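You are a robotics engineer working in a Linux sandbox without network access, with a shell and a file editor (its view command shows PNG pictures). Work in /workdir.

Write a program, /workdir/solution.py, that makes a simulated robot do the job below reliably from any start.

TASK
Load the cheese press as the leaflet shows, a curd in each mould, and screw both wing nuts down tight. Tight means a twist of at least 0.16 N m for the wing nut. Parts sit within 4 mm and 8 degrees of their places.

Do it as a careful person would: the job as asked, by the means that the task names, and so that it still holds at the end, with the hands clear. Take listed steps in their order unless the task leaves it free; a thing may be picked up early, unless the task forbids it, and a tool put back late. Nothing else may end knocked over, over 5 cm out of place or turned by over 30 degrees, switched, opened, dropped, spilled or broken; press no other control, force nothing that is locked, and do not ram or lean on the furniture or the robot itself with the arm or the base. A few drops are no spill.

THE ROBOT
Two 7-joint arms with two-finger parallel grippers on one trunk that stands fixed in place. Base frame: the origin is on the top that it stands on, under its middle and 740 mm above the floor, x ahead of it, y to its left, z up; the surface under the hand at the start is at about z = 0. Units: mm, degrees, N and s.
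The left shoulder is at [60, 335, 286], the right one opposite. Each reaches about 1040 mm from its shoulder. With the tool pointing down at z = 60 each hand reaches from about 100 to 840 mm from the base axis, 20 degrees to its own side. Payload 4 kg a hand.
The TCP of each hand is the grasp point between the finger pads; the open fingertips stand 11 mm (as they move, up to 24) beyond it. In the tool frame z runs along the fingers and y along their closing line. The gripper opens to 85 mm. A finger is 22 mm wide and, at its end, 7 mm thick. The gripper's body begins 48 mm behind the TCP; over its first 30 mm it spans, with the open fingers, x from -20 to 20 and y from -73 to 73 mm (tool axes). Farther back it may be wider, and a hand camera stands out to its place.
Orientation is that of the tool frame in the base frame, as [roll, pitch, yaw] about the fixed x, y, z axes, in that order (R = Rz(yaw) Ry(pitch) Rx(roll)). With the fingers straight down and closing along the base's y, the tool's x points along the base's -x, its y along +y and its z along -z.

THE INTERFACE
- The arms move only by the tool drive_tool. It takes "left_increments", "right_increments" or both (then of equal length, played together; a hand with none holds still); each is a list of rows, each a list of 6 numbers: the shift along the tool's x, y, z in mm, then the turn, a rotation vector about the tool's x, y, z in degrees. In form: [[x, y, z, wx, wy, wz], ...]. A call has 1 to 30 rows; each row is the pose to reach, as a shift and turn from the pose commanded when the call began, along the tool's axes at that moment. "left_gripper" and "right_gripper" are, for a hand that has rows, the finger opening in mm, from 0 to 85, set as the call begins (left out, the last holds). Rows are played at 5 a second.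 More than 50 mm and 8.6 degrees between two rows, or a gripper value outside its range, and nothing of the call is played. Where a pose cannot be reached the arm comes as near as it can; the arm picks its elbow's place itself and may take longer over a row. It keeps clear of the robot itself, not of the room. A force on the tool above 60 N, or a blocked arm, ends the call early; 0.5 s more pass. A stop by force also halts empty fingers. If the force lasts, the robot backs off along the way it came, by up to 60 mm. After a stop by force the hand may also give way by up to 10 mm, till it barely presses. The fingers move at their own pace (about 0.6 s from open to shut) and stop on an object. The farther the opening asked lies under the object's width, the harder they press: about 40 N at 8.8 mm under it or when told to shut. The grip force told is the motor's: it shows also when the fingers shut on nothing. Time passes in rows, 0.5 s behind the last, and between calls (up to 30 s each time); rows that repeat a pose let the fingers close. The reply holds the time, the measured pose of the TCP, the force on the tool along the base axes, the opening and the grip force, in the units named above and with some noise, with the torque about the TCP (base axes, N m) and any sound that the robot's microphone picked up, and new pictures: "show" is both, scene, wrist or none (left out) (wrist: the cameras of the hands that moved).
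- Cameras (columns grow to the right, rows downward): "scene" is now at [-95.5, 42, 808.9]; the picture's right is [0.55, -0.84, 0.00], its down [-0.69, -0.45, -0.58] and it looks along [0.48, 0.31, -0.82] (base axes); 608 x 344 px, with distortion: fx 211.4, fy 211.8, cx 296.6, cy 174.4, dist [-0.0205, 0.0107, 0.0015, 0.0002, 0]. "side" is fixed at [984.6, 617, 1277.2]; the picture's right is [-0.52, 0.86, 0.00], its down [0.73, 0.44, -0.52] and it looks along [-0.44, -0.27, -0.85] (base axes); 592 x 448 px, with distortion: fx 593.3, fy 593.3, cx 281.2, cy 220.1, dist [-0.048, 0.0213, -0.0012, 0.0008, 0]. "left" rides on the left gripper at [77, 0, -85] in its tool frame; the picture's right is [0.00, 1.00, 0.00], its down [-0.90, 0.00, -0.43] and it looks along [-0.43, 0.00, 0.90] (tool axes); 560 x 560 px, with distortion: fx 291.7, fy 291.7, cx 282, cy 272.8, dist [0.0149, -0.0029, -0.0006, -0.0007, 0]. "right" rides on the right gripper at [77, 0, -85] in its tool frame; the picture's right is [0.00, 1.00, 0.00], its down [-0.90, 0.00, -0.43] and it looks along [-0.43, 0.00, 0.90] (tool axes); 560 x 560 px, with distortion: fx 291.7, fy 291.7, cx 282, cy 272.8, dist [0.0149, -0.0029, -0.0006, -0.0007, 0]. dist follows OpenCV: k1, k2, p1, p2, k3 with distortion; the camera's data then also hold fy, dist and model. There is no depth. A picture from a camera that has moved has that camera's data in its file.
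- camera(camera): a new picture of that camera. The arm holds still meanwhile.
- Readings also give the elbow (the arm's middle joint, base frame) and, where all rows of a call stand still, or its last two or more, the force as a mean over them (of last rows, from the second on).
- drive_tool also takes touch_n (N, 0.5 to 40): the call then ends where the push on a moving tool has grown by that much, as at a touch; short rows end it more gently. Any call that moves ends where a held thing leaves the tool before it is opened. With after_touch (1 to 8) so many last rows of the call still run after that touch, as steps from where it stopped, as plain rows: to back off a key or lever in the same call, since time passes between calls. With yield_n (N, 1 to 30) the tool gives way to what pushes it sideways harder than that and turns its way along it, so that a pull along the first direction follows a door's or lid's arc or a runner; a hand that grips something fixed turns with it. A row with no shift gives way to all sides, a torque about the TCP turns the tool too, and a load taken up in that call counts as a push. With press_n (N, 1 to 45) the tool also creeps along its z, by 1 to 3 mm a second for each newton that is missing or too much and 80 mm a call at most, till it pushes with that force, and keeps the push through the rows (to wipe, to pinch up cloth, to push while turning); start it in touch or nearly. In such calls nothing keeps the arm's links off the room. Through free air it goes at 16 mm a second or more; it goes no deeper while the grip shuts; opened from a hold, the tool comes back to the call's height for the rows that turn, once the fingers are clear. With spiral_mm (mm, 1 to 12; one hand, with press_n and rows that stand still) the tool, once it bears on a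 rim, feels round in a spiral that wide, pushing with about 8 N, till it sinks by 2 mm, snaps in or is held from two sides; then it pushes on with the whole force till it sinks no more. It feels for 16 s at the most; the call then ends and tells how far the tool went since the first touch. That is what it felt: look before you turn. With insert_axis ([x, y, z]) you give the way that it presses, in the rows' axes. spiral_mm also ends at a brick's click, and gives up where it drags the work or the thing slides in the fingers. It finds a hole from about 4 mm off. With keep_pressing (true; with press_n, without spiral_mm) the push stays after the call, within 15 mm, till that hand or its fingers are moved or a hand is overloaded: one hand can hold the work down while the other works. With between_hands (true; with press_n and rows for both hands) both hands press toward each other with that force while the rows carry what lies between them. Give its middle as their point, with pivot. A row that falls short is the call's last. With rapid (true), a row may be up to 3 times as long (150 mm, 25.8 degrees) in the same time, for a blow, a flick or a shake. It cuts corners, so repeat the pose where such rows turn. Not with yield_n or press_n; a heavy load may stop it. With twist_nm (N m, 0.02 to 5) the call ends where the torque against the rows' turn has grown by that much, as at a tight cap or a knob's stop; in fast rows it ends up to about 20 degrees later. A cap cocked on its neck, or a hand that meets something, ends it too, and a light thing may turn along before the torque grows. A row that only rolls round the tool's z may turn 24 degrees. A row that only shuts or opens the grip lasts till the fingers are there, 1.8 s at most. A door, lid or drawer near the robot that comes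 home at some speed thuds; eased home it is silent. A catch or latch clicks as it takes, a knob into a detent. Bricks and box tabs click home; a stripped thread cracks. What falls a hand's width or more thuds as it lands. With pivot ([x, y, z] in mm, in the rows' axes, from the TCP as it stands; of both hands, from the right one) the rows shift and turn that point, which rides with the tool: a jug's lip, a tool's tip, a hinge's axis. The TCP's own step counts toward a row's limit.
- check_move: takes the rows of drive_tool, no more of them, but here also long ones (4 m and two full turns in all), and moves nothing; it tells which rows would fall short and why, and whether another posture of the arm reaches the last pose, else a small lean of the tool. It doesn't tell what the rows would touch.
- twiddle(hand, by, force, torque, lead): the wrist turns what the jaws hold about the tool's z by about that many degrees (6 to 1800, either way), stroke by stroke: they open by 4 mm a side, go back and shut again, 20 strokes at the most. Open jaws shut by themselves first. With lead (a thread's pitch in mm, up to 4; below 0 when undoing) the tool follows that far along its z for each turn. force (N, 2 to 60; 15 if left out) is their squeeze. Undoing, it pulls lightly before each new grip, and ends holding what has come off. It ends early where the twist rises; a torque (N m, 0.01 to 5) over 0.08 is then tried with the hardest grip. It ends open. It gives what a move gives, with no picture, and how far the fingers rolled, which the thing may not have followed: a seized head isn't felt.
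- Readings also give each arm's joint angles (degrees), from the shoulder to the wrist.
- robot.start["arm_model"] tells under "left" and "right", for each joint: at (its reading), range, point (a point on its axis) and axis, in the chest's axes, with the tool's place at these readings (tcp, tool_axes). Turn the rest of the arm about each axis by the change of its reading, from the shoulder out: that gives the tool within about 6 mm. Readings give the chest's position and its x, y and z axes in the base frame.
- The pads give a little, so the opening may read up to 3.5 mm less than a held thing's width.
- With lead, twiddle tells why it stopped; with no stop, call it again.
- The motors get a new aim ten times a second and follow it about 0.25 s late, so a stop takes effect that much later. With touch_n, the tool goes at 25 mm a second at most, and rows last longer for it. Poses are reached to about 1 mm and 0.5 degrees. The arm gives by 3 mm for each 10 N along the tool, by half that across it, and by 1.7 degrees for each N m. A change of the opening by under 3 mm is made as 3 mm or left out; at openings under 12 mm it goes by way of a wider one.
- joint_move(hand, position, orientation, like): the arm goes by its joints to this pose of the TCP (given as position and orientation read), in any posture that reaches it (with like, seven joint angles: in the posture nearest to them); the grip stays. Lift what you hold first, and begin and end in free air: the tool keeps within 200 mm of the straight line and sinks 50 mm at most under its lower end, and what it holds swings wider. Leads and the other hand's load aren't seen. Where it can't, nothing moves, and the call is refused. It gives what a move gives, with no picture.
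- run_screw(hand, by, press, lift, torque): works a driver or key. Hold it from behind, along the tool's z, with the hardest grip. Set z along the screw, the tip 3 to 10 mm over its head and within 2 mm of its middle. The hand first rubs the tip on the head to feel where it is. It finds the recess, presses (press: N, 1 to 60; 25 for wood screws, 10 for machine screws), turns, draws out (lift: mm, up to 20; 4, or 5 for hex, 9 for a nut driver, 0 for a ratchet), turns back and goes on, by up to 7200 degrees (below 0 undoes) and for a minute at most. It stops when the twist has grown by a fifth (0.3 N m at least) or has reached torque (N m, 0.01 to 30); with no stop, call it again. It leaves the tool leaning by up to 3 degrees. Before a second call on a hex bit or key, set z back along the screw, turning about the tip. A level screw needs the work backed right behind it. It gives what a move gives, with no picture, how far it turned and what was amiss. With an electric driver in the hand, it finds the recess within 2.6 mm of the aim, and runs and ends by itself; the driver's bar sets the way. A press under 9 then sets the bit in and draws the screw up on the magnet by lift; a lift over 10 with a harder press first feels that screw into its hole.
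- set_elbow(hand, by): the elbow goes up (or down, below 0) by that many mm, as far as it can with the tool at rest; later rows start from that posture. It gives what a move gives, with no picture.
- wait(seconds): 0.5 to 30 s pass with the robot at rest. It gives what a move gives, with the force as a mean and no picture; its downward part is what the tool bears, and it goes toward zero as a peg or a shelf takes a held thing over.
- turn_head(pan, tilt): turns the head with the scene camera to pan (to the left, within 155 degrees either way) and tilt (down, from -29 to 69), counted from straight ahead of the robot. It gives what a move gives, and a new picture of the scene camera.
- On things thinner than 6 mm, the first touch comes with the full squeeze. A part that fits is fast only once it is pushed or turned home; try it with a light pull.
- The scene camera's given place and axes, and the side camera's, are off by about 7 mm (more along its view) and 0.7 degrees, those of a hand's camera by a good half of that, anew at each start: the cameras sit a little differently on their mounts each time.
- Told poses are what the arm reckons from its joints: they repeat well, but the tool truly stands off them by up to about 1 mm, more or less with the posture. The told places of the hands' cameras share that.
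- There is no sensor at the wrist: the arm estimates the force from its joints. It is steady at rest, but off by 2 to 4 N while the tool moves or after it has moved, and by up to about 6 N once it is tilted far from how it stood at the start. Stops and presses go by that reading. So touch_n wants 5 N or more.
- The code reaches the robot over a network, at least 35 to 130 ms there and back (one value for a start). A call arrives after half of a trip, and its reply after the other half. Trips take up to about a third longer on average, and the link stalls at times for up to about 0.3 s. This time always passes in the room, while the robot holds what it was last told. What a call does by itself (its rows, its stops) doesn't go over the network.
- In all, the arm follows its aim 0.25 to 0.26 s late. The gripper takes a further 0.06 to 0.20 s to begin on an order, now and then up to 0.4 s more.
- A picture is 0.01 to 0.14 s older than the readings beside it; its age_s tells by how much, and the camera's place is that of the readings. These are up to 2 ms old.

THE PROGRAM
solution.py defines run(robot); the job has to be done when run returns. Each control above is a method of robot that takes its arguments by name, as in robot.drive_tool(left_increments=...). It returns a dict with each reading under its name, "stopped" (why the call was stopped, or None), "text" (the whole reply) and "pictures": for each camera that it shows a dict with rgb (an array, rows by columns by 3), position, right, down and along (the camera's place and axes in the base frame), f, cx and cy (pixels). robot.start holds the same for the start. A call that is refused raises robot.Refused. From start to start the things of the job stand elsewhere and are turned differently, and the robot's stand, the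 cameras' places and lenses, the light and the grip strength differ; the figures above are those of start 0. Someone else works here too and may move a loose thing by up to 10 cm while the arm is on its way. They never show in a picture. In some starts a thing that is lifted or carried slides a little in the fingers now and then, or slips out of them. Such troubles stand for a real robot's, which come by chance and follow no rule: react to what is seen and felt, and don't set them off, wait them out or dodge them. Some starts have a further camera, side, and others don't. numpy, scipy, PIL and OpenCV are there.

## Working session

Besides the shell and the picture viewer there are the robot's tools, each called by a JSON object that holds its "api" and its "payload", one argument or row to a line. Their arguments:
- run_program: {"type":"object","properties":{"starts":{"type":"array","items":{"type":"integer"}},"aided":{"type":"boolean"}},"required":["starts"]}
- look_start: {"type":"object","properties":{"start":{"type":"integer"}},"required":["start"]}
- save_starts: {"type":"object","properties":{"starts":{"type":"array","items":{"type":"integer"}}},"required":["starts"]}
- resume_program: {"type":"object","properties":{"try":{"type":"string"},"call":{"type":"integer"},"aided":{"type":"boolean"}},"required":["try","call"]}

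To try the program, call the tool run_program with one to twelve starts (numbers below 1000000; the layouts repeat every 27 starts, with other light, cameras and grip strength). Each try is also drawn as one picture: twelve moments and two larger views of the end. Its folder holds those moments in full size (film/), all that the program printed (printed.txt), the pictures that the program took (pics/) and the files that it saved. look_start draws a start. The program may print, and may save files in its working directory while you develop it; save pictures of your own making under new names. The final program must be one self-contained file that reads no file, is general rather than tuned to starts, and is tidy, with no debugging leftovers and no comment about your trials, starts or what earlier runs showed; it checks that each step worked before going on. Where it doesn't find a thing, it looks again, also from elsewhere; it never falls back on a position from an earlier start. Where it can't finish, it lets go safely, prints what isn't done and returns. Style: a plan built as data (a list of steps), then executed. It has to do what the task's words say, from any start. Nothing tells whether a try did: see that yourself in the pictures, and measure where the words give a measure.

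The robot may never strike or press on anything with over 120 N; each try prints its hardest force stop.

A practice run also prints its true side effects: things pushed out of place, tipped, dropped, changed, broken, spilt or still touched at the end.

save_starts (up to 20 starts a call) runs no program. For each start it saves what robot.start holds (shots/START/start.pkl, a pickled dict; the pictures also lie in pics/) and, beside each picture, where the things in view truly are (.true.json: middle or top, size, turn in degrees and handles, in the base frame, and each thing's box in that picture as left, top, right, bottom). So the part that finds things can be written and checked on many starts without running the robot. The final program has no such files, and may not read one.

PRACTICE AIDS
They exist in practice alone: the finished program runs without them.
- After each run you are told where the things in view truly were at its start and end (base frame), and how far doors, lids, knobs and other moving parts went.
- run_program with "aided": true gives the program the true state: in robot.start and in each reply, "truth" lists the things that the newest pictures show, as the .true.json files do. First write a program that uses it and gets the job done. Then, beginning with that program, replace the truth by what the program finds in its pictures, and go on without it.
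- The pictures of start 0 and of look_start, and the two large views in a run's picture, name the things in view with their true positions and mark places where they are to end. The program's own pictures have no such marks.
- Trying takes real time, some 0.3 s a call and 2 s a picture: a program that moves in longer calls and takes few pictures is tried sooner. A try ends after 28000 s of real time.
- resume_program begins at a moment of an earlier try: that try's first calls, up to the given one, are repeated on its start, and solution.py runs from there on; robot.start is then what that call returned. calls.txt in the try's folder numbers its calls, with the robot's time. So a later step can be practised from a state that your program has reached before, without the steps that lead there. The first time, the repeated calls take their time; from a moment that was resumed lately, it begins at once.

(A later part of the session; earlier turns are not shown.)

View /tmp/m.png

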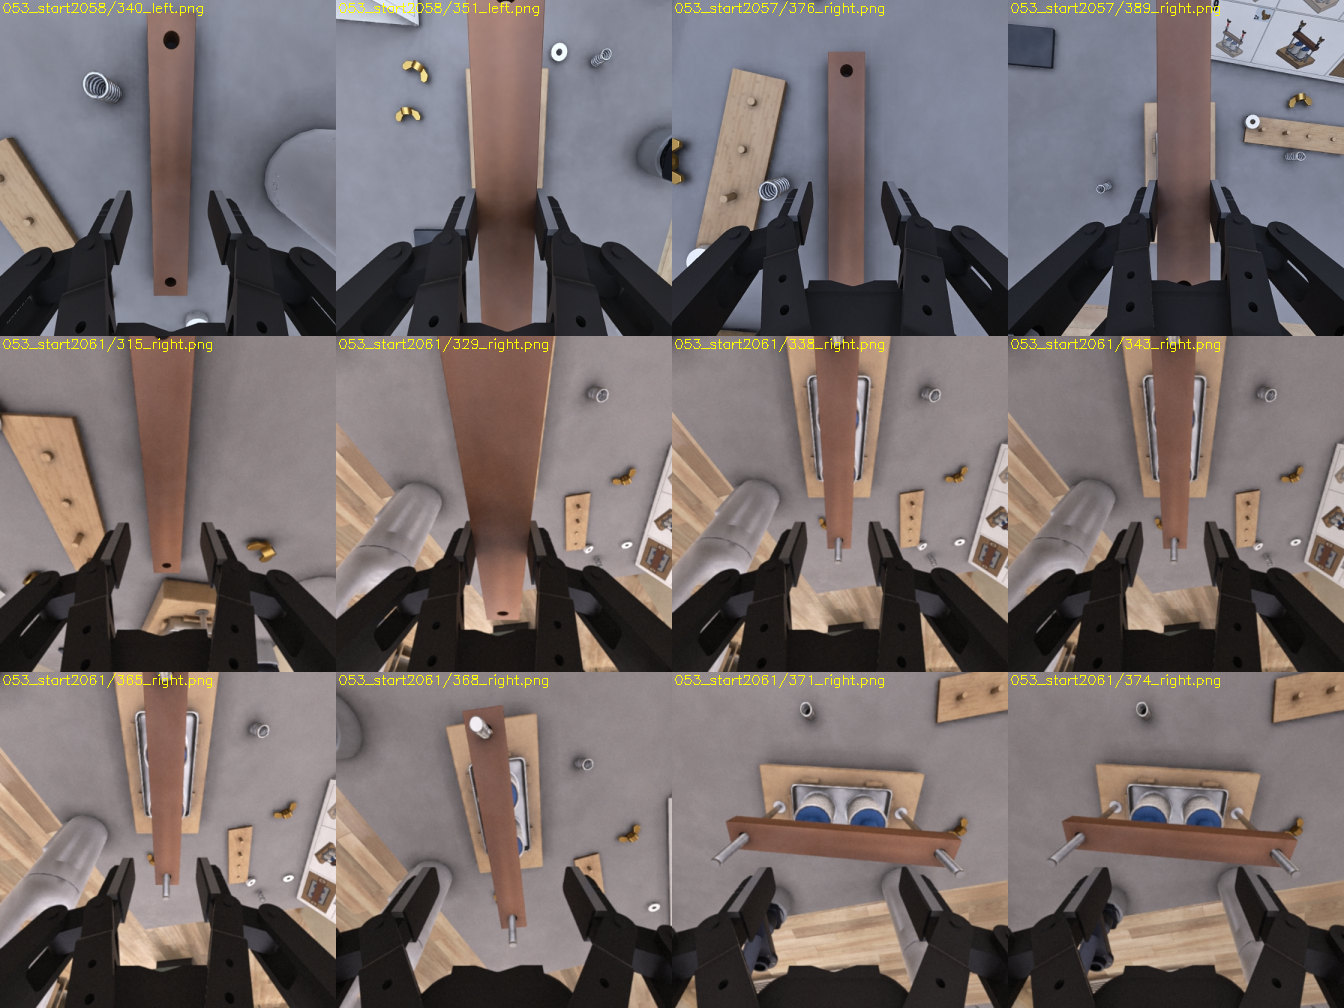

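```bash
cd /workdir; sed -n 140,660p src/f_plan.py
```

```text
    opening: float
    cost: float = 0.0

    @property
    def lean(self):
        """The tool's lean when the part stands upright."""
        return float(np.degrees(np.arctan2(self.held[0, 2], -self.held[2, 2])))

    @property
    def load(self):
        """The part, with its place told in the tool's axes."""
        return Thing(self.part.kind, self.held)

    @property
    def release(self):
        return max(15, self.hold.width + 9)

    @property
    def depth(self):
        """From how high the fingers go down beside the part."""
        return self.part.corners[:, 2].max() - self.pose[2, 3] + fingertip(self.opening) + 10

    def following(self, before):
        """The grasp for the part as it is seen now, planned when it was thought to lie at `before`."""
        old, new = replace(self.part, pose=before), self.part
        pointer = 2 if 50 < new.tilt < 150 else 0
        yaw = wrap(bearing(new.pose[:3, pointer]) - bearing(before[:3, pointer])) if pointer or new.kind.period else 0
        if np.linalg.norm(new.middle - old.middle) > 6 or abs(yaw) > 12 or old.axis @ new.axis < 0.97:
            raise Trouble("it lies otherwise than was thought")
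        return replace(self, pose=nudged(self.pose, old.middle, np.r_[new.middle - old.middle, 0, 0, yaw]))


@dataclass
class Carry:
    """A grasp, and the tool pose at which the part is then let go: at its place if final, else on the table."""
    grasp: Grasp
    goal: np.ndarray
    cost: float
    final: bool
    dragged: bool = False


def cheapest(options):
    return min(filter(None, options), key=lambda option: option.cost, default=None)


@contextmanager
def supposing(thing, pose):
    before, thing.pose = thing.pose, pose
    try:
        yield
    finally:
        thing.pose = before


class Planner:
    """Finds grasps, places and ways that the arms can reach without touching anything."""

    def __init__(self, scene, arms):
        self.scene, self.arms, self.shunned = scene, arms, []

    def shun(self, arm, pose):
        self.shunned.append((arm, pose))

    def balls(self, arm, poses, opening):
        hand = hand_balls(opening)
        wrist, elbow = arm.wrist(poses), arm.posture(poses)[1]
        forearm = wrist[:, None] + np.linspace(0.2, 1, 5)[:, None] * (elbow - wrist)[:, None]
        upper_arm = elbow[:, None] + np.array([[0.22], [0.44]]) * (arm.shoulder - elbow)[:, None]
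        centres = np.einsum("nij,mj->nmi", poses[:, :3, :3], hand[:, :3]) + poses[:, None, :3, 3]
        return np.concatenate([centres, forearm, upper_arm], 1), np.r_[hand[:, 3], 48, 48, 51, 56, 64, 62, 60]

    def room(self, arm, poses, opening, ignore=(), load=None, ignore_pads=(), margin=0.0):
        """For each pose, how far the hand and its load stay from everything beyond the least that they need."""
        poses = np.asarray(poses)
        centres, radii = self.balls(arm, poses.reshape(-1, 4, 4), opening)
        needs = radii + np.where(np.arange(len(radii)) < PADS, 0.3, 3.0)
        if load is not None:
            points, flat = carry(load.pose, load.kind.feelers), poses.reshape(-1, 4, 4)
            centres = np.concatenate([centres, np.einsum("nij,mj->nmi", flat[:, :3, :3], points) + flat[:, None, :3, 3]], 1)
            needs = np.r_[needs, np.zeros(len(points))]
        room = (centres[..., 2] - needs).min(1) - margin
        low, high = centres.min(1) - 90, centres.max(1) + 90
        for thing in self.scene.besides(*ignore):
            corners = thing.corners
            near = np.flatnonzero(((low < corners.max(0)) & (high > corners.min(0))).all(1))
            first, extra = (PADS, -4) if thing in ignore_pads else (0, 5 if thing in self.scene.robot else margin)
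            if len(near):
                gaps = thing.distance(centres[near, first:], 90.0) - needs[first:] - extra
                room[near] = np.minimum(room[near], gaps.min(1))
        for other in self.arms:
            if other is not arm:
                parked = other.parking[None]
                theirs, their_radii = self.balls(other, parked, 85)
                upper_arm = other.shoulder + np.linspace(0, 1, 8)[:, None] * (other.posture(parked)[1][0] - other.shoulder)
                theirs = np.r_[theirs[0, their_radii > 15], upper_arm]
                their_radii = np.r_[their_radii[their_radii > 15], np.full(8, 55)]
                big = np.flatnonzero(needs > 15)
                gaps = np.linalg.norm(centres[:, big, None] - theirs, axis=-1) - needs[big, None] - their_radii - 15
                room = np.minimum(room, gaps.min((1, 2)))
        return np.minimum(room, 40).reshape(poses.shape[:-2])

    def rate(self, arm, poses, opening, lifts, **options):
        """What it costs to come straight down onto each pose; infinite where that can't be done."""
        columns = shifted(poses[:, None], np.array(lifts, float)[:, None] * UP)
        ease = arm.ease(columns).min(1)
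        across = np.maximum(0, arm.posture(poses)[0][:, 0] - 72) / 12
        cost = np.where(ease > 0, np.maximum(0, 25 - ease) / 12 + across, np.inf)
        able = np.flatnonzero(ease > 0)
        if len(able):
            room = self.room(arm, columns[able], opening, **options)
            cost[able] += np.where(room.min(1) > 0, np.maximum(0, 7 - room[:, 1:].min(1)) / 5, np.inf)
        for other, pose in self.shunned:
            if other is arm:
                alike = (np.einsum("nij,ij->n", poses[:, :3, :3], pose[:3, :3]) > 2.8)
                cost += 2.5 * (alike & (np.linalg.norm(poses[:, :2, 3] - pose[:2, 3], axis=1) < 25))
        return cost

    def grasp_at(self, arm, part, heading, lean, spot):
        """The grasp with this heading and lean; the closing fingers set the part square to them."""
        ahead, closing = level(heading), level(heading - 90)
        square = swing(part.axis, unit(part.axis - closing * (part.axis @ closing)))
        pose = nudged(part.pose, carry(part.pose, part.kind.middle + [*spot, 0]), np.r_[0, 0, 0, square])
        pressed_down = max(0, part.middle[2] - carry(pose, part.kind.middle)[2])
        slant = np.degrees(np.arctan2(pose[:3, 2] @ ahead, pose[2, 2]))
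        if part.tilt < 50:
            hold = UPRIGHT_HOLDS[part.kind]
            forward, height = pad_place(lean + slant, hold.low, hold.high, hold.width)
            position = carry(pose, [*spot, height]) + forward * np.cross(pose[:3, 2], closing)
        else:
            hold = LYING_HOLDS[part.kind]
            position = lying_grip(part, carry(pose, [0, 0, (hold.low + hold.high) / 2]), heading, lean, hold.width)
        tool = tool_pose(position, heading, lean)
        return Grasp(arm, part, tool, inverse(tool) @ pose, hold, min(85, hold.width + (20 if part.kind is TRAY else 15)),
                     (np.linalg.norm(square) / 8) ** 2 + pressed_down)

    def headings(self, part):
        if part.kind.period and part.tilt < 50:
            return bearing(part.pose[:3, 0]) + np.array([0, 180])
        around = bearing(part.axis) + np.arange(0, 360, 15)
        return around[np.abs(level(around - 90) @ part.axis) < 0.15]

    def grasps(self, arm, part, leans=LEANS, along=0.0):
        """All grasps of this part that the arm can take, so far along it from its middle."""
        holds = UPRIGHT_HOLDS if part.tilt < 50 else LYING_HOLDS
        if part.kind not in holds or np.linalg.norm(part.middle - arm.shoulder) > 1050:
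            return []
        ways = [part, part.reversed()] if part.kind.reversible and part.tilt >= 50 else [part]
        grasps = []
        for way in ways:
            for heading in self.headings(way):
                slant = np.degrees(np.arctan2(way.axis @ level(heading), way.axis[2])) if way.tilt < 50 else 0
                grasps += [replace(self.grasp_at(arm, way, heading, lean - slant, (along, side)), part=part)
                           for lean in leans for side in holds[part.kind].sides]
        return self.affordable(grasps, part)

    def rough_grasps(self, arm, part):
        """The grasps of a toppled part by its outline, from any side. They serve to take it out into the open."""
        grasps = []
        for twist in range(0, 360, 30) if part.tilt >= 50 or part.kind is NUT else ():
            heading = bearing(part.axis if 30 < part.tilt < 150 else part.pose[:3, 1]) + twist
            across = (part.corners - part.middle) @ level(heading - 90)
            width, middle = np.ptp(across), part.middle + (across.min() + across.max()) / 2 * level(heading - 90)
            hold, options = Hold(width, width - 5 if part.kind is CURD else 0, 0, 0, 0), []
            for lean, ahead in product(LEANS[:9], (0, -4, 4)) if width < 76 else ():
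                tool = tool_pose(lying_grip(part, middle + ahead * level(heading), heading, lean, width), heading, lean)
                cost = (4 if twist % 90 else 1.5) + abs(ahead) / 4
                options.append(Grasp(arm, part, tool, inverse(tool) @ part.pose, hold, min(85, width + 15), cost))
            grasps += self.affordable(options, part)
        return grasps

    def affordable(self, grasps, part):
        """Adds to each grasp what its pose costs, and narrows the opening where room is scarce."""
        if not grasps:
            return []
        arm, hold, opening = grasps[0].arm, grasps[0].hold, grasps[0].opening
        poses = np.array([grasp.pose for grasp in grasps])
        cost = self.rate(arm, poses, opening, (0, 6, 15, 32, HOVER), ignore_pads=[part])
        tight = np.flatnonzero(np.isinf(cost))
        if len(tight):
            cost[tight] = 1 + self.rate(arm, poses[tight], hold.width + 7, (0, 6, 15, 32, HOVER), ignore_pads=[part])
        able = np.flatnonzero(np.isfinite(cost))
        if len(able):
            cost[able[self.room(arm, poses[able], hold.width, ignore_pads=[part]) < 0]] = np.inf
        return [replace(grasp, opening=hold.width + 7 if i in tight else opening,
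                        cost=grasp.cost + cost[i] + (heading_and_lean(grasp.pose)[1] / 40) ** 2 + 2 * arm.blind)
                for i, grasp in enumerate(grasps) if np.isfinite(cost[i])]

    def seat(self, step):
        """The pose that the step's part is to take."""
        under = self.scene.placed[step.onto].pose
        return pose_of(carry(under, [step.x, 0, step.z]), turn(bearing(under[:3, 0]) * UP))

    def off_centre(self, step):
        """How far the play of the tray and the mould has taken a seat from its place over the base."""
        seat = self.seat(step)[:3, 3]
        places = carry(self.scene.placed["base"].pose, np.array([[-MOULD_X, 0, 0], [MOULD_X, 0, 0]]))
        return np.clip(min((seat - places) * [1, 1, 0], key=np.linalg.norm), -1.8, 1.8)

    def seatings(self, step, grasp, part):
        """The tool poses that set the held part at its place, with their costs, the best first."""
        if abs(grasp.lean) > grasp.hold.lean:
            return []
        arm, seat = grasp.arm, shifted(self.seat(step), step.fall * UP)
        yaws = np.arange(0, 360, 180 if step.kind in LONG_PARTS else 10)
        poses = np.array([seat @ pose_of(rotation=turn(yaw * UP)) @ inverse(grasp.held) for yaw in yaws])
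        cost = self.rate(arm, poses, grasp.release, np.r_[0, np.arange(8, step.over, 16), step.over], ignore=[part])
        if step.kind is NUT:
            cost += [0 if np.isfinite(c) and self.can_turn(arm, pose, START_TURN) else np.inf for pose, c in zip(poses, cost)]
        cost += ((grasp.lean - 8) / 35) ** 2 + 7 * arm.blind
        return [(cost[i], poses[i]) for i in np.argsort(cost) if np.isfinite(cost[i])]

    def aimed(self, step, grasp, like):
        """The tool pose nearest to a planned one that sets the part, as it is held now, at its place."""
        seat = shifted(self.seat(step), step.fall * UP)
        yaw = bearing((like @ grasp.held)[:3, 0]) - bearing(seat[:3, 0])
        if step.kind in LONG_PARTS:
            yaw = 180 * round(yaw / 180)
        return seat @ pose_of(rotation=turn(yaw * UP)) @ inverse(grasp.held)

    def can_turn(self, arm, pose, by):
        """Whether the hand can turn this far clockwise from the pose, within the wrist's range."""
        turned = np.array([pose @ pose_of(rotation=turn(angle * UP)) for angle in np.linspace(0, by, 13)])
        return arm.ease(turned).min() > 0 and self.room(arm, turned, CLEAR_OF_WINGS, self.scene.of(NUT)).min() > 0

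    def turning_start(self, place, first):
        """An arm that can work a nut at this place, and the heading at which its strokes begin."""
        for arm in sorted(self.arms, key=lambda arm: arm is not first):
            start = bearing(place - arm.shoulder) + 140
            if self.can_turn(arm, tool_pose(place, start), 280):
                return arm, start
        raise Trouble("no arm can turn the nut")

    def headroom(self, arm, pose, opening, most):
        """How far the hand can go straight up from the pose, up to the given height."""
        lifts = np.linspace(0, max(most, 0), 13)
        poses = shifted(pose, lifts[:, None] * UP)
        room, ease = self.room(arm, poses, opening), arm.ease(poses)
        free = (room > min(2, room[0]) - 1) & (ease > min(3, ease[0]) - 1)
        return lifts[np.cumprod(free).sum() - 1]

    def lookout(self, grasp):
        """The pose high over a grasp from which its part is first looked at."""
        arm = grasp.arm
        for height in np.arange(self.headroom(arm, grasp.pose, grasp.opening, FIRST_LOOK), HOVER, -25):
            with suppress(Blocked):
                return self.route(arm, arm.parking, shifted(grasp.pose, height * UP), grasp.opening)[-1]
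        return shifted(grasp.pose, HOVER * UP)

    def viewpoints(self, point, first, height):
        """Arms and tool poses at this height whose cameras look at the point, the handiest first."""
        options = []
        for arm in (arm for arm in self.arms if not arm.blind):
            poses = np.array([tool_pose(np.zeros(3), heading, lean) for heading in range(0, 360, 20) for lean in (0, 20, 45)])
            camera, along = poses[:, :3, :3] @ CAMERA[0], poses[:, :3, :3] @ CAMERA[1]
            poses[:, :3, 3] = point - camera + along * ((height + camera[:, 2] - point[2]) / along[:, 2])[:, None]
            for pose, cost in zip(poses, self.rate(arm, poses, 85, (-15, 0, 15))):
                if np.isfinite(cost):
                    options.append((cost + self.travel(arm, arm.aim, pose) + (arm is not first), arm, pose))
        return [option[1:] for option in sorted(options, key=lambda option: option[0])]

    def direct(self, step, part, arms=None, leans=LEANS):
        """The best way to take the part straight to its place, or None."""
        best = None
        for arm in arms or self.arms:
            known = {}
            for grasp in sorted(self.grasps(arm, part, leans), key=lambda grasp: grasp.cost):
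                if best and grasp.cost > best.cost:
                    break
                key = (round(grasp.lean), *np.round(grasp.held[:3, 3]))
                if key not in known:
                    known[key] = self.seatings(step, grasp, part)
< truncated lines 273-288 >
...urn spots[gaps > 25, :2], gaps[gaps > 25]

    def elbow_room(self, points, part):
        """How far points just over the table lie from other things and from a strip along its edge."""
        gaps = [thing.distance(points, 150.0) for thing in self.scene.besides(part)]
        return np.min([*gaps, self.scene.on_table(points) - 45], axis=0)

    def room_on_table(self, part, poses):
        """How much bare table there would be round the part at each of these poses."""
        footprints = np.array([carry(pose, part.kind.edges[::3, 0]) * [1, 1, 0] + 4 * UP for pose in poses])
        return self.elbow_room(footprints.reshape(-1, 3), part).reshape(len(poses), -1).min(1)

    def settings(self, grasp, part, spot, lying=False):
        """The tool poses that set the held part down at a spot, upright or lying, with their costs."""
        arm, options = grasp.arm, []
        headings = np.arange(0, 360, 15)
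        for left in {0, 0 if lying else SELF_RIGHTING.get(part.kind, 0)}:
            lean = np.sign(grasp.lean) * (abs(grasp.lean) - 90 * lying - left)
            if abs(grasp.held[1, 2]) > 0.3:
                lean = heading_and_lean(grasp.pose)[1]
            if abs(lean) > 70 or (left and abs(grasp.lean) < 50):
                continue
            poses = np.array([tool_pose(np.zeros(3), heading, lean) for heading in headings])
            corners = carry(poses[0] @ grasp.held, part.kind.corners)
            fall = max(0, corners[:, 2].min() - hand_over_table(poses[0], grasp.release))
            if fall > (10 if part.kind in SELF_RIGHTING else 0.5):
                continue
            middles = (poses @ grasp.held)[:, :3] @ np.r_[part.kind.middle, 1]
            poses = shifted(poses, np.c_[spot - middles[:, :2], np.full(len(poses), fall - corners[:, 2].min())])
            cost = self.rate(arm, poses, grasp.release, (0, 8, 20, 38, HOVER), ignore=[part])
            cost[self.room_on_table(part, poses @ grasp.held) < 15] = np.inf
            cost += left / 10 + fall / 4 + (lean / 60) ** 2 + np.array([self.travel(arm, grasp.pose, pose) for pose in poses])
            options += [(c, pose) for c, pose in zip(cost, poses) if np.isfinite(c)]
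        return sorted(options, key=lambda option: option[0])

    def anywhere(self, grasp):
        """A tool pose that sets the held part down near by, standing or lying."""
        here = replace(grasp, pose=grasp.arm.aim)
        part = Thing(grasp.part.kind, here.pose @ grasp.held)
        for spot in self.handy_spots(part.middle[:2], part, grasp.arm, grasp.arm, 12):
            for lying in (False, True):
                for _, goal in self.settings(here, part, spot, lying)[:1]:
                    return goal
        raise Trouble("there is no place to set the part down")

    def handy_spots(self, toward, part, giver, taker, count):
        """A few free spots, well apart, that are easy to reach for both arms and lie on the part's way."""
        spots, gaps = self.free_spots(part)
        reach = [np.linalg.norm(spots - arm.shoulder[:2], axis=1) for arm in (giver, taker)]
        way = np.linalg.norm(spots - part.middle[:2], axis=1) + np.linalg.norm(spots - toward, axis=1)
        effort = (way / 800 + np.maximum(0, 70 - gaps) / 30 + np.maximum(0, np.abs(reach[1] - 470) - 130) / 40
                  + np.maximum(0, np.abs(reach[0] - 520) - 170) / 60)
        chosen = []
        for spot in spots[np.argsort(effort)]:
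            if len(chosen) < count and all(np.linalg.norm(spot - other) > 70 for other in chosen):
                chosen.append(spot)
        return chosen

    def takers(self, step, part):
        """The arms that could fit the part once they held it upright."""
        model, spot = Thing(part.kind, np.eye(4)), (0, UPRIGHT_HOLDS[part.kind].sides[0])
        return [arm for arm in self.arms
                if any(self.seatings(step, self.grasp_at(arm, model, 0, lean, spot), part) for lean in (0, 24))]

    def by_table(self, step, part):
        """The best way to stand the part on the table so that it can go to its place from there, or None."""
        best, takers = None, self.takers(step, part)
        for arm in self.arms:
            grasps = sorted(self.grasps(arm, part), key=lambda grasp: -grasp.cost)
            grasps = {round(grasp.lean / 10): grasp for grasp in grasps if abs(grasp.lean) < 70 + SELF_RIGHTING.get(part.kind, 0)}
            grasps = sorted(grasps.values(), key=lambda grasp: grasp.cost + max(0, abs(grasp.lean) - 55) / 8)[:3]
            for taker in takers if grasps else ():
                for number, spot in enumerate(self.handy_spots(self.seat(step)[:2, 3], part, arm, taker, 8)):
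                    if not best or number < 2:
                        best = cheapest([best, *(self.stopover(step, part, grasp, spot, taker) for grasp in grasps)])
        return best

    def stopover(self, step, part, grasp, spot, taker):
        for cost, goal in self.settings(grasp, part, spot)[:8 if part.kind.period else 1]:
            with supposing(part, part.kind.resting(UPRIGHT, *spot, bearing((goal @ grasp.held)[:3, 0]))):
                onward = self.direct(step, part, [taker], (0,) if step.kind is NUT else (0, 24))
            if onward:
                return Carry(grasp, goal, 2 + grasp.cost + cost + onward.cost, False)
        return None

    def aside(self, step, part):
        """The best way to lay the part on its side where it is easy to stand up, or None."""
        best = None
        for arm in self.arms:
            grasps = sorted(self.grasps(arm, part) or self.rough_grasps(arm, part), key=lambda grasp: grasp.cost)
            for grasp in [grasp for grasp in grasps if part.tilt < 135 or abs(grasp.lean) < 140][:3]:
                for number, spot in enumerate(self.handy_spots(self.seat(step)[:2, 3], part, arm, arm, 8)):
                    if best and number > 1:
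                        break
                    for cost, goal in self.settings(grasp, part, spot, lying=True)[::2]:
                        if not best or 5 + grasp.cost + cost < best.cost:
                            with supposing(part, goal @ grasp.held):
                                onward = [next_grasp.cost + cost for taker in self.arms
                                          for next_grasp in self.grasps(taker, part, (-35, 35)) if abs(next_grasp.lean) < 60
                                          for cost, _ in self.settings(next_grasp, part, spot)[:1]]
                            best = cheapest([best, onward and Carry(grasp, goal, 4 + grasp.cost + cost + min(onward), False)])
        return best

    def by_dragging(self, step, part):
        """The best way to draw a long part over the table by one end till it can be taken by its middle, or None."""
        ends = part.kind.corners[:, 0].max() * np.array([-0.75, -0.5, 0.5, 0.75]) if part.kind in LONG_PARTS else ()
        grasps = [cheapest(self.grasps(arm, part, LEANS[:9], along)) for arm in self.arms for along in ends]
        best, least = None, min(10, self.room_on_table(part, [part.pose])[0] - 1)
        for length, way, yaw in product((50, 90, 140), range(0, 360, 30), (0, -18, 18, -36, 36)):
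            move, drags = nudged(np.eye(4), part.middle, np.r_[length * level(way), yaw * UP]), []
            for grasp in filter(None, grasps):
                poses = np.array(straight(grasp.pose, move @ grasp.pose, 15, 4))
                if self.room_on_table(part, poses @ inverse(grasp.pose) @ part.pose).min() > least:
                    cost = self.rate(grasp.arm, poses, grasp.release, (0, HOVER), ignore=[part]).max()
                    drags.append(Carry(grasp, poses[-1], 4 + grasp.cost + cost + length / 200, False, True))
            drag = cheapest(drags)
            if drag and drag.cost < (best.cost if best else np.inf):
                with supposing(part, move @ part.pose):
                    onward = [replace(grasp, cost=grasp.cost + 4) for arm in self.arms for grasp in self.grasps(arm, part)]
                    onward = cheapest([*onward, self.direct(step, part)])
                best = cheapest([best, onward and replace(drag, cost=drag.cost + onward.cost)])
        return best

    def by_tipping(self, step, part):
        """The best way to tip the bar over from its narrow side, or None."""
        options, across = [], level(bearing(part.axis))
        for way in (across, -across) if part.kind is BAR and part.tilt >= 50 else ():
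            edge = part.middle + 10 * way - 18 * UP
            moves = np.array([nudged(np.eye(4), edge, np.r_[3 * UP, angle * np.cross(UP, way)]) for angle in (14, 28, 42, 90)])
            if self.room_on_table(part, moves[-1:] @ part.pose)[0] < 5:
                continue
            for grasp in (grasp for arm in self.arms for grasp in self.rough_grasps(arm, part)):
                poses = np.r_[moves[:3] @ grasp.pose, [moves[2] @ shifted(grasp.pose, HOVER * UP)]]
                cost = self.rate(grasp.arm, poses, grasp.release, (0, 20), ignore=[part]).max()
                if np.isfinite(cost):
                    options.append(Carry(grasp, poses[2], 3 + grasp.cost + cost, False, True))
        return cheapest(options)

    def into_the_open(self, step, part):
        """The best way to take the part, as it lies, to a spot with more room round it, or None."""
        options = []
        for grasp in filter(None, (cheapest(self.grasps(arm, part) + self.rough_grasps(arm, part)) for arm in self.arms)):
            for spot in self.handy_spots(self.seat(step)[:2, 3], part, grasp.arm, grasp.arm, 10):
                shift = np.r_[spot - part.middle[:2], -part.corners[:, 2].min()]
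                goals = np.array([nudged(grasp.pose, part.middle, np.r_[shift, yaw * UP]) for yaw in range(0, 360, 30)])
                cost = self.rate(grasp.arm, goals, grasp.release, (0, 8, 20, 38, HOVER), ignore=[part])
                cost[self.room_on_table(part, goals @ grasp.held) < 15] = np.inf
                if np.isfinite(cost.min()) and np.linalg.norm(shift) > 50:
                    options.append(Carry(grasp, goals[cost.argmin()], 12 + grasp.cost + cost.min(), False))
                    break
        return cheapest(options)

    def choose(self, step, parts):
        """What to do next with one of these parts, or None."""
        for _ in range(6):
            best = None
            for way in (self.direct, self.by_table, self.aside, self.by_dragging, self.by_tipping, self.into_the_open):
                best = cheapest([best, *(way(step, part) for part in parts)])
                if best and best.cost < (5 if way == self.direct else 11):
                    break
            if not best or self.passable(step, best):
                return best
        return None

    def passable(self, step, option):
        """Whether the arm gets to the grasp and on from there. If not, these poses are shunned from now on."""
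        grasp, arm = option.grasp, option.grasp.arm
        try:
            self.route(arm, arm.parking, shifted(grasp.pose, HOVER * UP), grasp.opening)
            if not option.dragged:
                over = shifted(option.goal, (step.over if option.final else LIFT) * UP)
                self.route(arm, shifted(grasp.pose, LIFT * UP), over, grasp.hold.width, grasp.load, [grasp.part])
            return True
        except Blocked:
            self.shun(arm, grasp.pose)
            self.shun(arm, option.goal)
            return False

    def route(self, arm, start, end, opening, load=None, ignore=()):
        """Poses from start to end: straight up, round the shoulder no higher than is needed, and straight down."""
        tops = [thing.corners[:, 2].max() for thing in self.scene.loose(*LONG_PARTS, *SMALL_PARTS) if thing not in ignore]
        hanging = 25 if load is None else -(carry(start @ load.pose, load.kind.corners)[:, 2].min() - start[2, 3])
        floor = min(max(tops, default=25), 75) + 20 + hanging
        middle = (start[:3, 3] + end[:3, 3]) / 2
        sidesteps = [[shifted(end, 150 * level(way))] for way in range(0, 360, 45)]
        sidesteps += [[shifted(start, 150 * level(way))] for way in range(0, 360, 90)]
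        detours = [[arm.from_polar([radius, bearing(middle - arm.shoulder), middle[2], twist, 0])]
                   for radius in (430, 300, 600) for twist in (0, 90, -90)]
        detours += [[shifted(start, 150 * level(a)), shifted(end, 170 * level(b))]
                    for a in range(0, 360, 90) for b in range(0, 360, 60)]
        best, least = None, np.inf
        for number, stops in enumerate([[]] + sidesteps + detours):
            if best is not None and number > len(sidesteps) + 1:
                break
            corners = [start, *stops, end]
            way = np.array([start] + [pose for a, b in zip(corners, corners[1:]) for pose in arm.arc(a, b, 24, 7.6)])
            way[:, 2, 3] = floor if load is not None else np.maximum(floor, np.linspace(start[2, 3], end[2, 3], len(way)))
            if len(way) > least:
                continue
            poses = self.lifted(arm, way, start, end, opening, load, ignore)
            if poses is not None:
                cost = len(way) + np.maximum(0, poses[:, 2, 3] - way[0, 2, 3]).sum() / (60 if load is not None else 400)
                if cost < least:
                    best, least = poses, cost
                if not stops and (load is None or poses[:, 2, 3].max() < max(floor, end[2, 3]) + 45):
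                    break
        if best is None:
            raise Blocked("there is no free way for the arm")
        return list(best)

    def lifted(self, arm, way, start, end, opening, load, ignore):
        """The way, raised over what stands in it and joined to its start and end, or None."""
        margin, sag = (14, 0) if load is None else (8, SAG)
        heights, waiting = np.full(len(way), np.nan), np.arange(len(way))
        for lift in np.arange(0, 330, 15):
            poses = shifted(way[waiting], lift * UP)
            free = arm.ease(poses) > 0
            if free.any():
                free[free] = self.room(arm, shifted(poses[free], -sag * UP), opening, ignore, load, margin=margin) > 0
            heights[waiting[free]], waiting = poses[free, 2, 3], waiting[~free]
            if not len(waiting):
                break
        else:
            return None
        heights = np.lib.stride_tricks.sliding_window_view(np.pad(heights, 1, "edge"), 3).max(1)
        if load is not None:
            heights = np.minimum(np.maximum.accumulate(heights), np.maximum.accumulate(heights[::-1])[::-1])
        way = shifted(way, (heights - way[:, 2, 3])[:, None] * UP)
        ends = [start, *way, end]
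        poses = np.array([pose for a, b in zip(ends, ends[1:]) for pose in straight(a, b, 30, 8.3)])
        room = self.room(arm, np.r_[poses, [start]], opening, ignore, load)
        return poses if arm.ease(poses).min() > min(0, arm.ease(start)) - 2 and room.min() > min(0, room[-1]) - 1 else None
```

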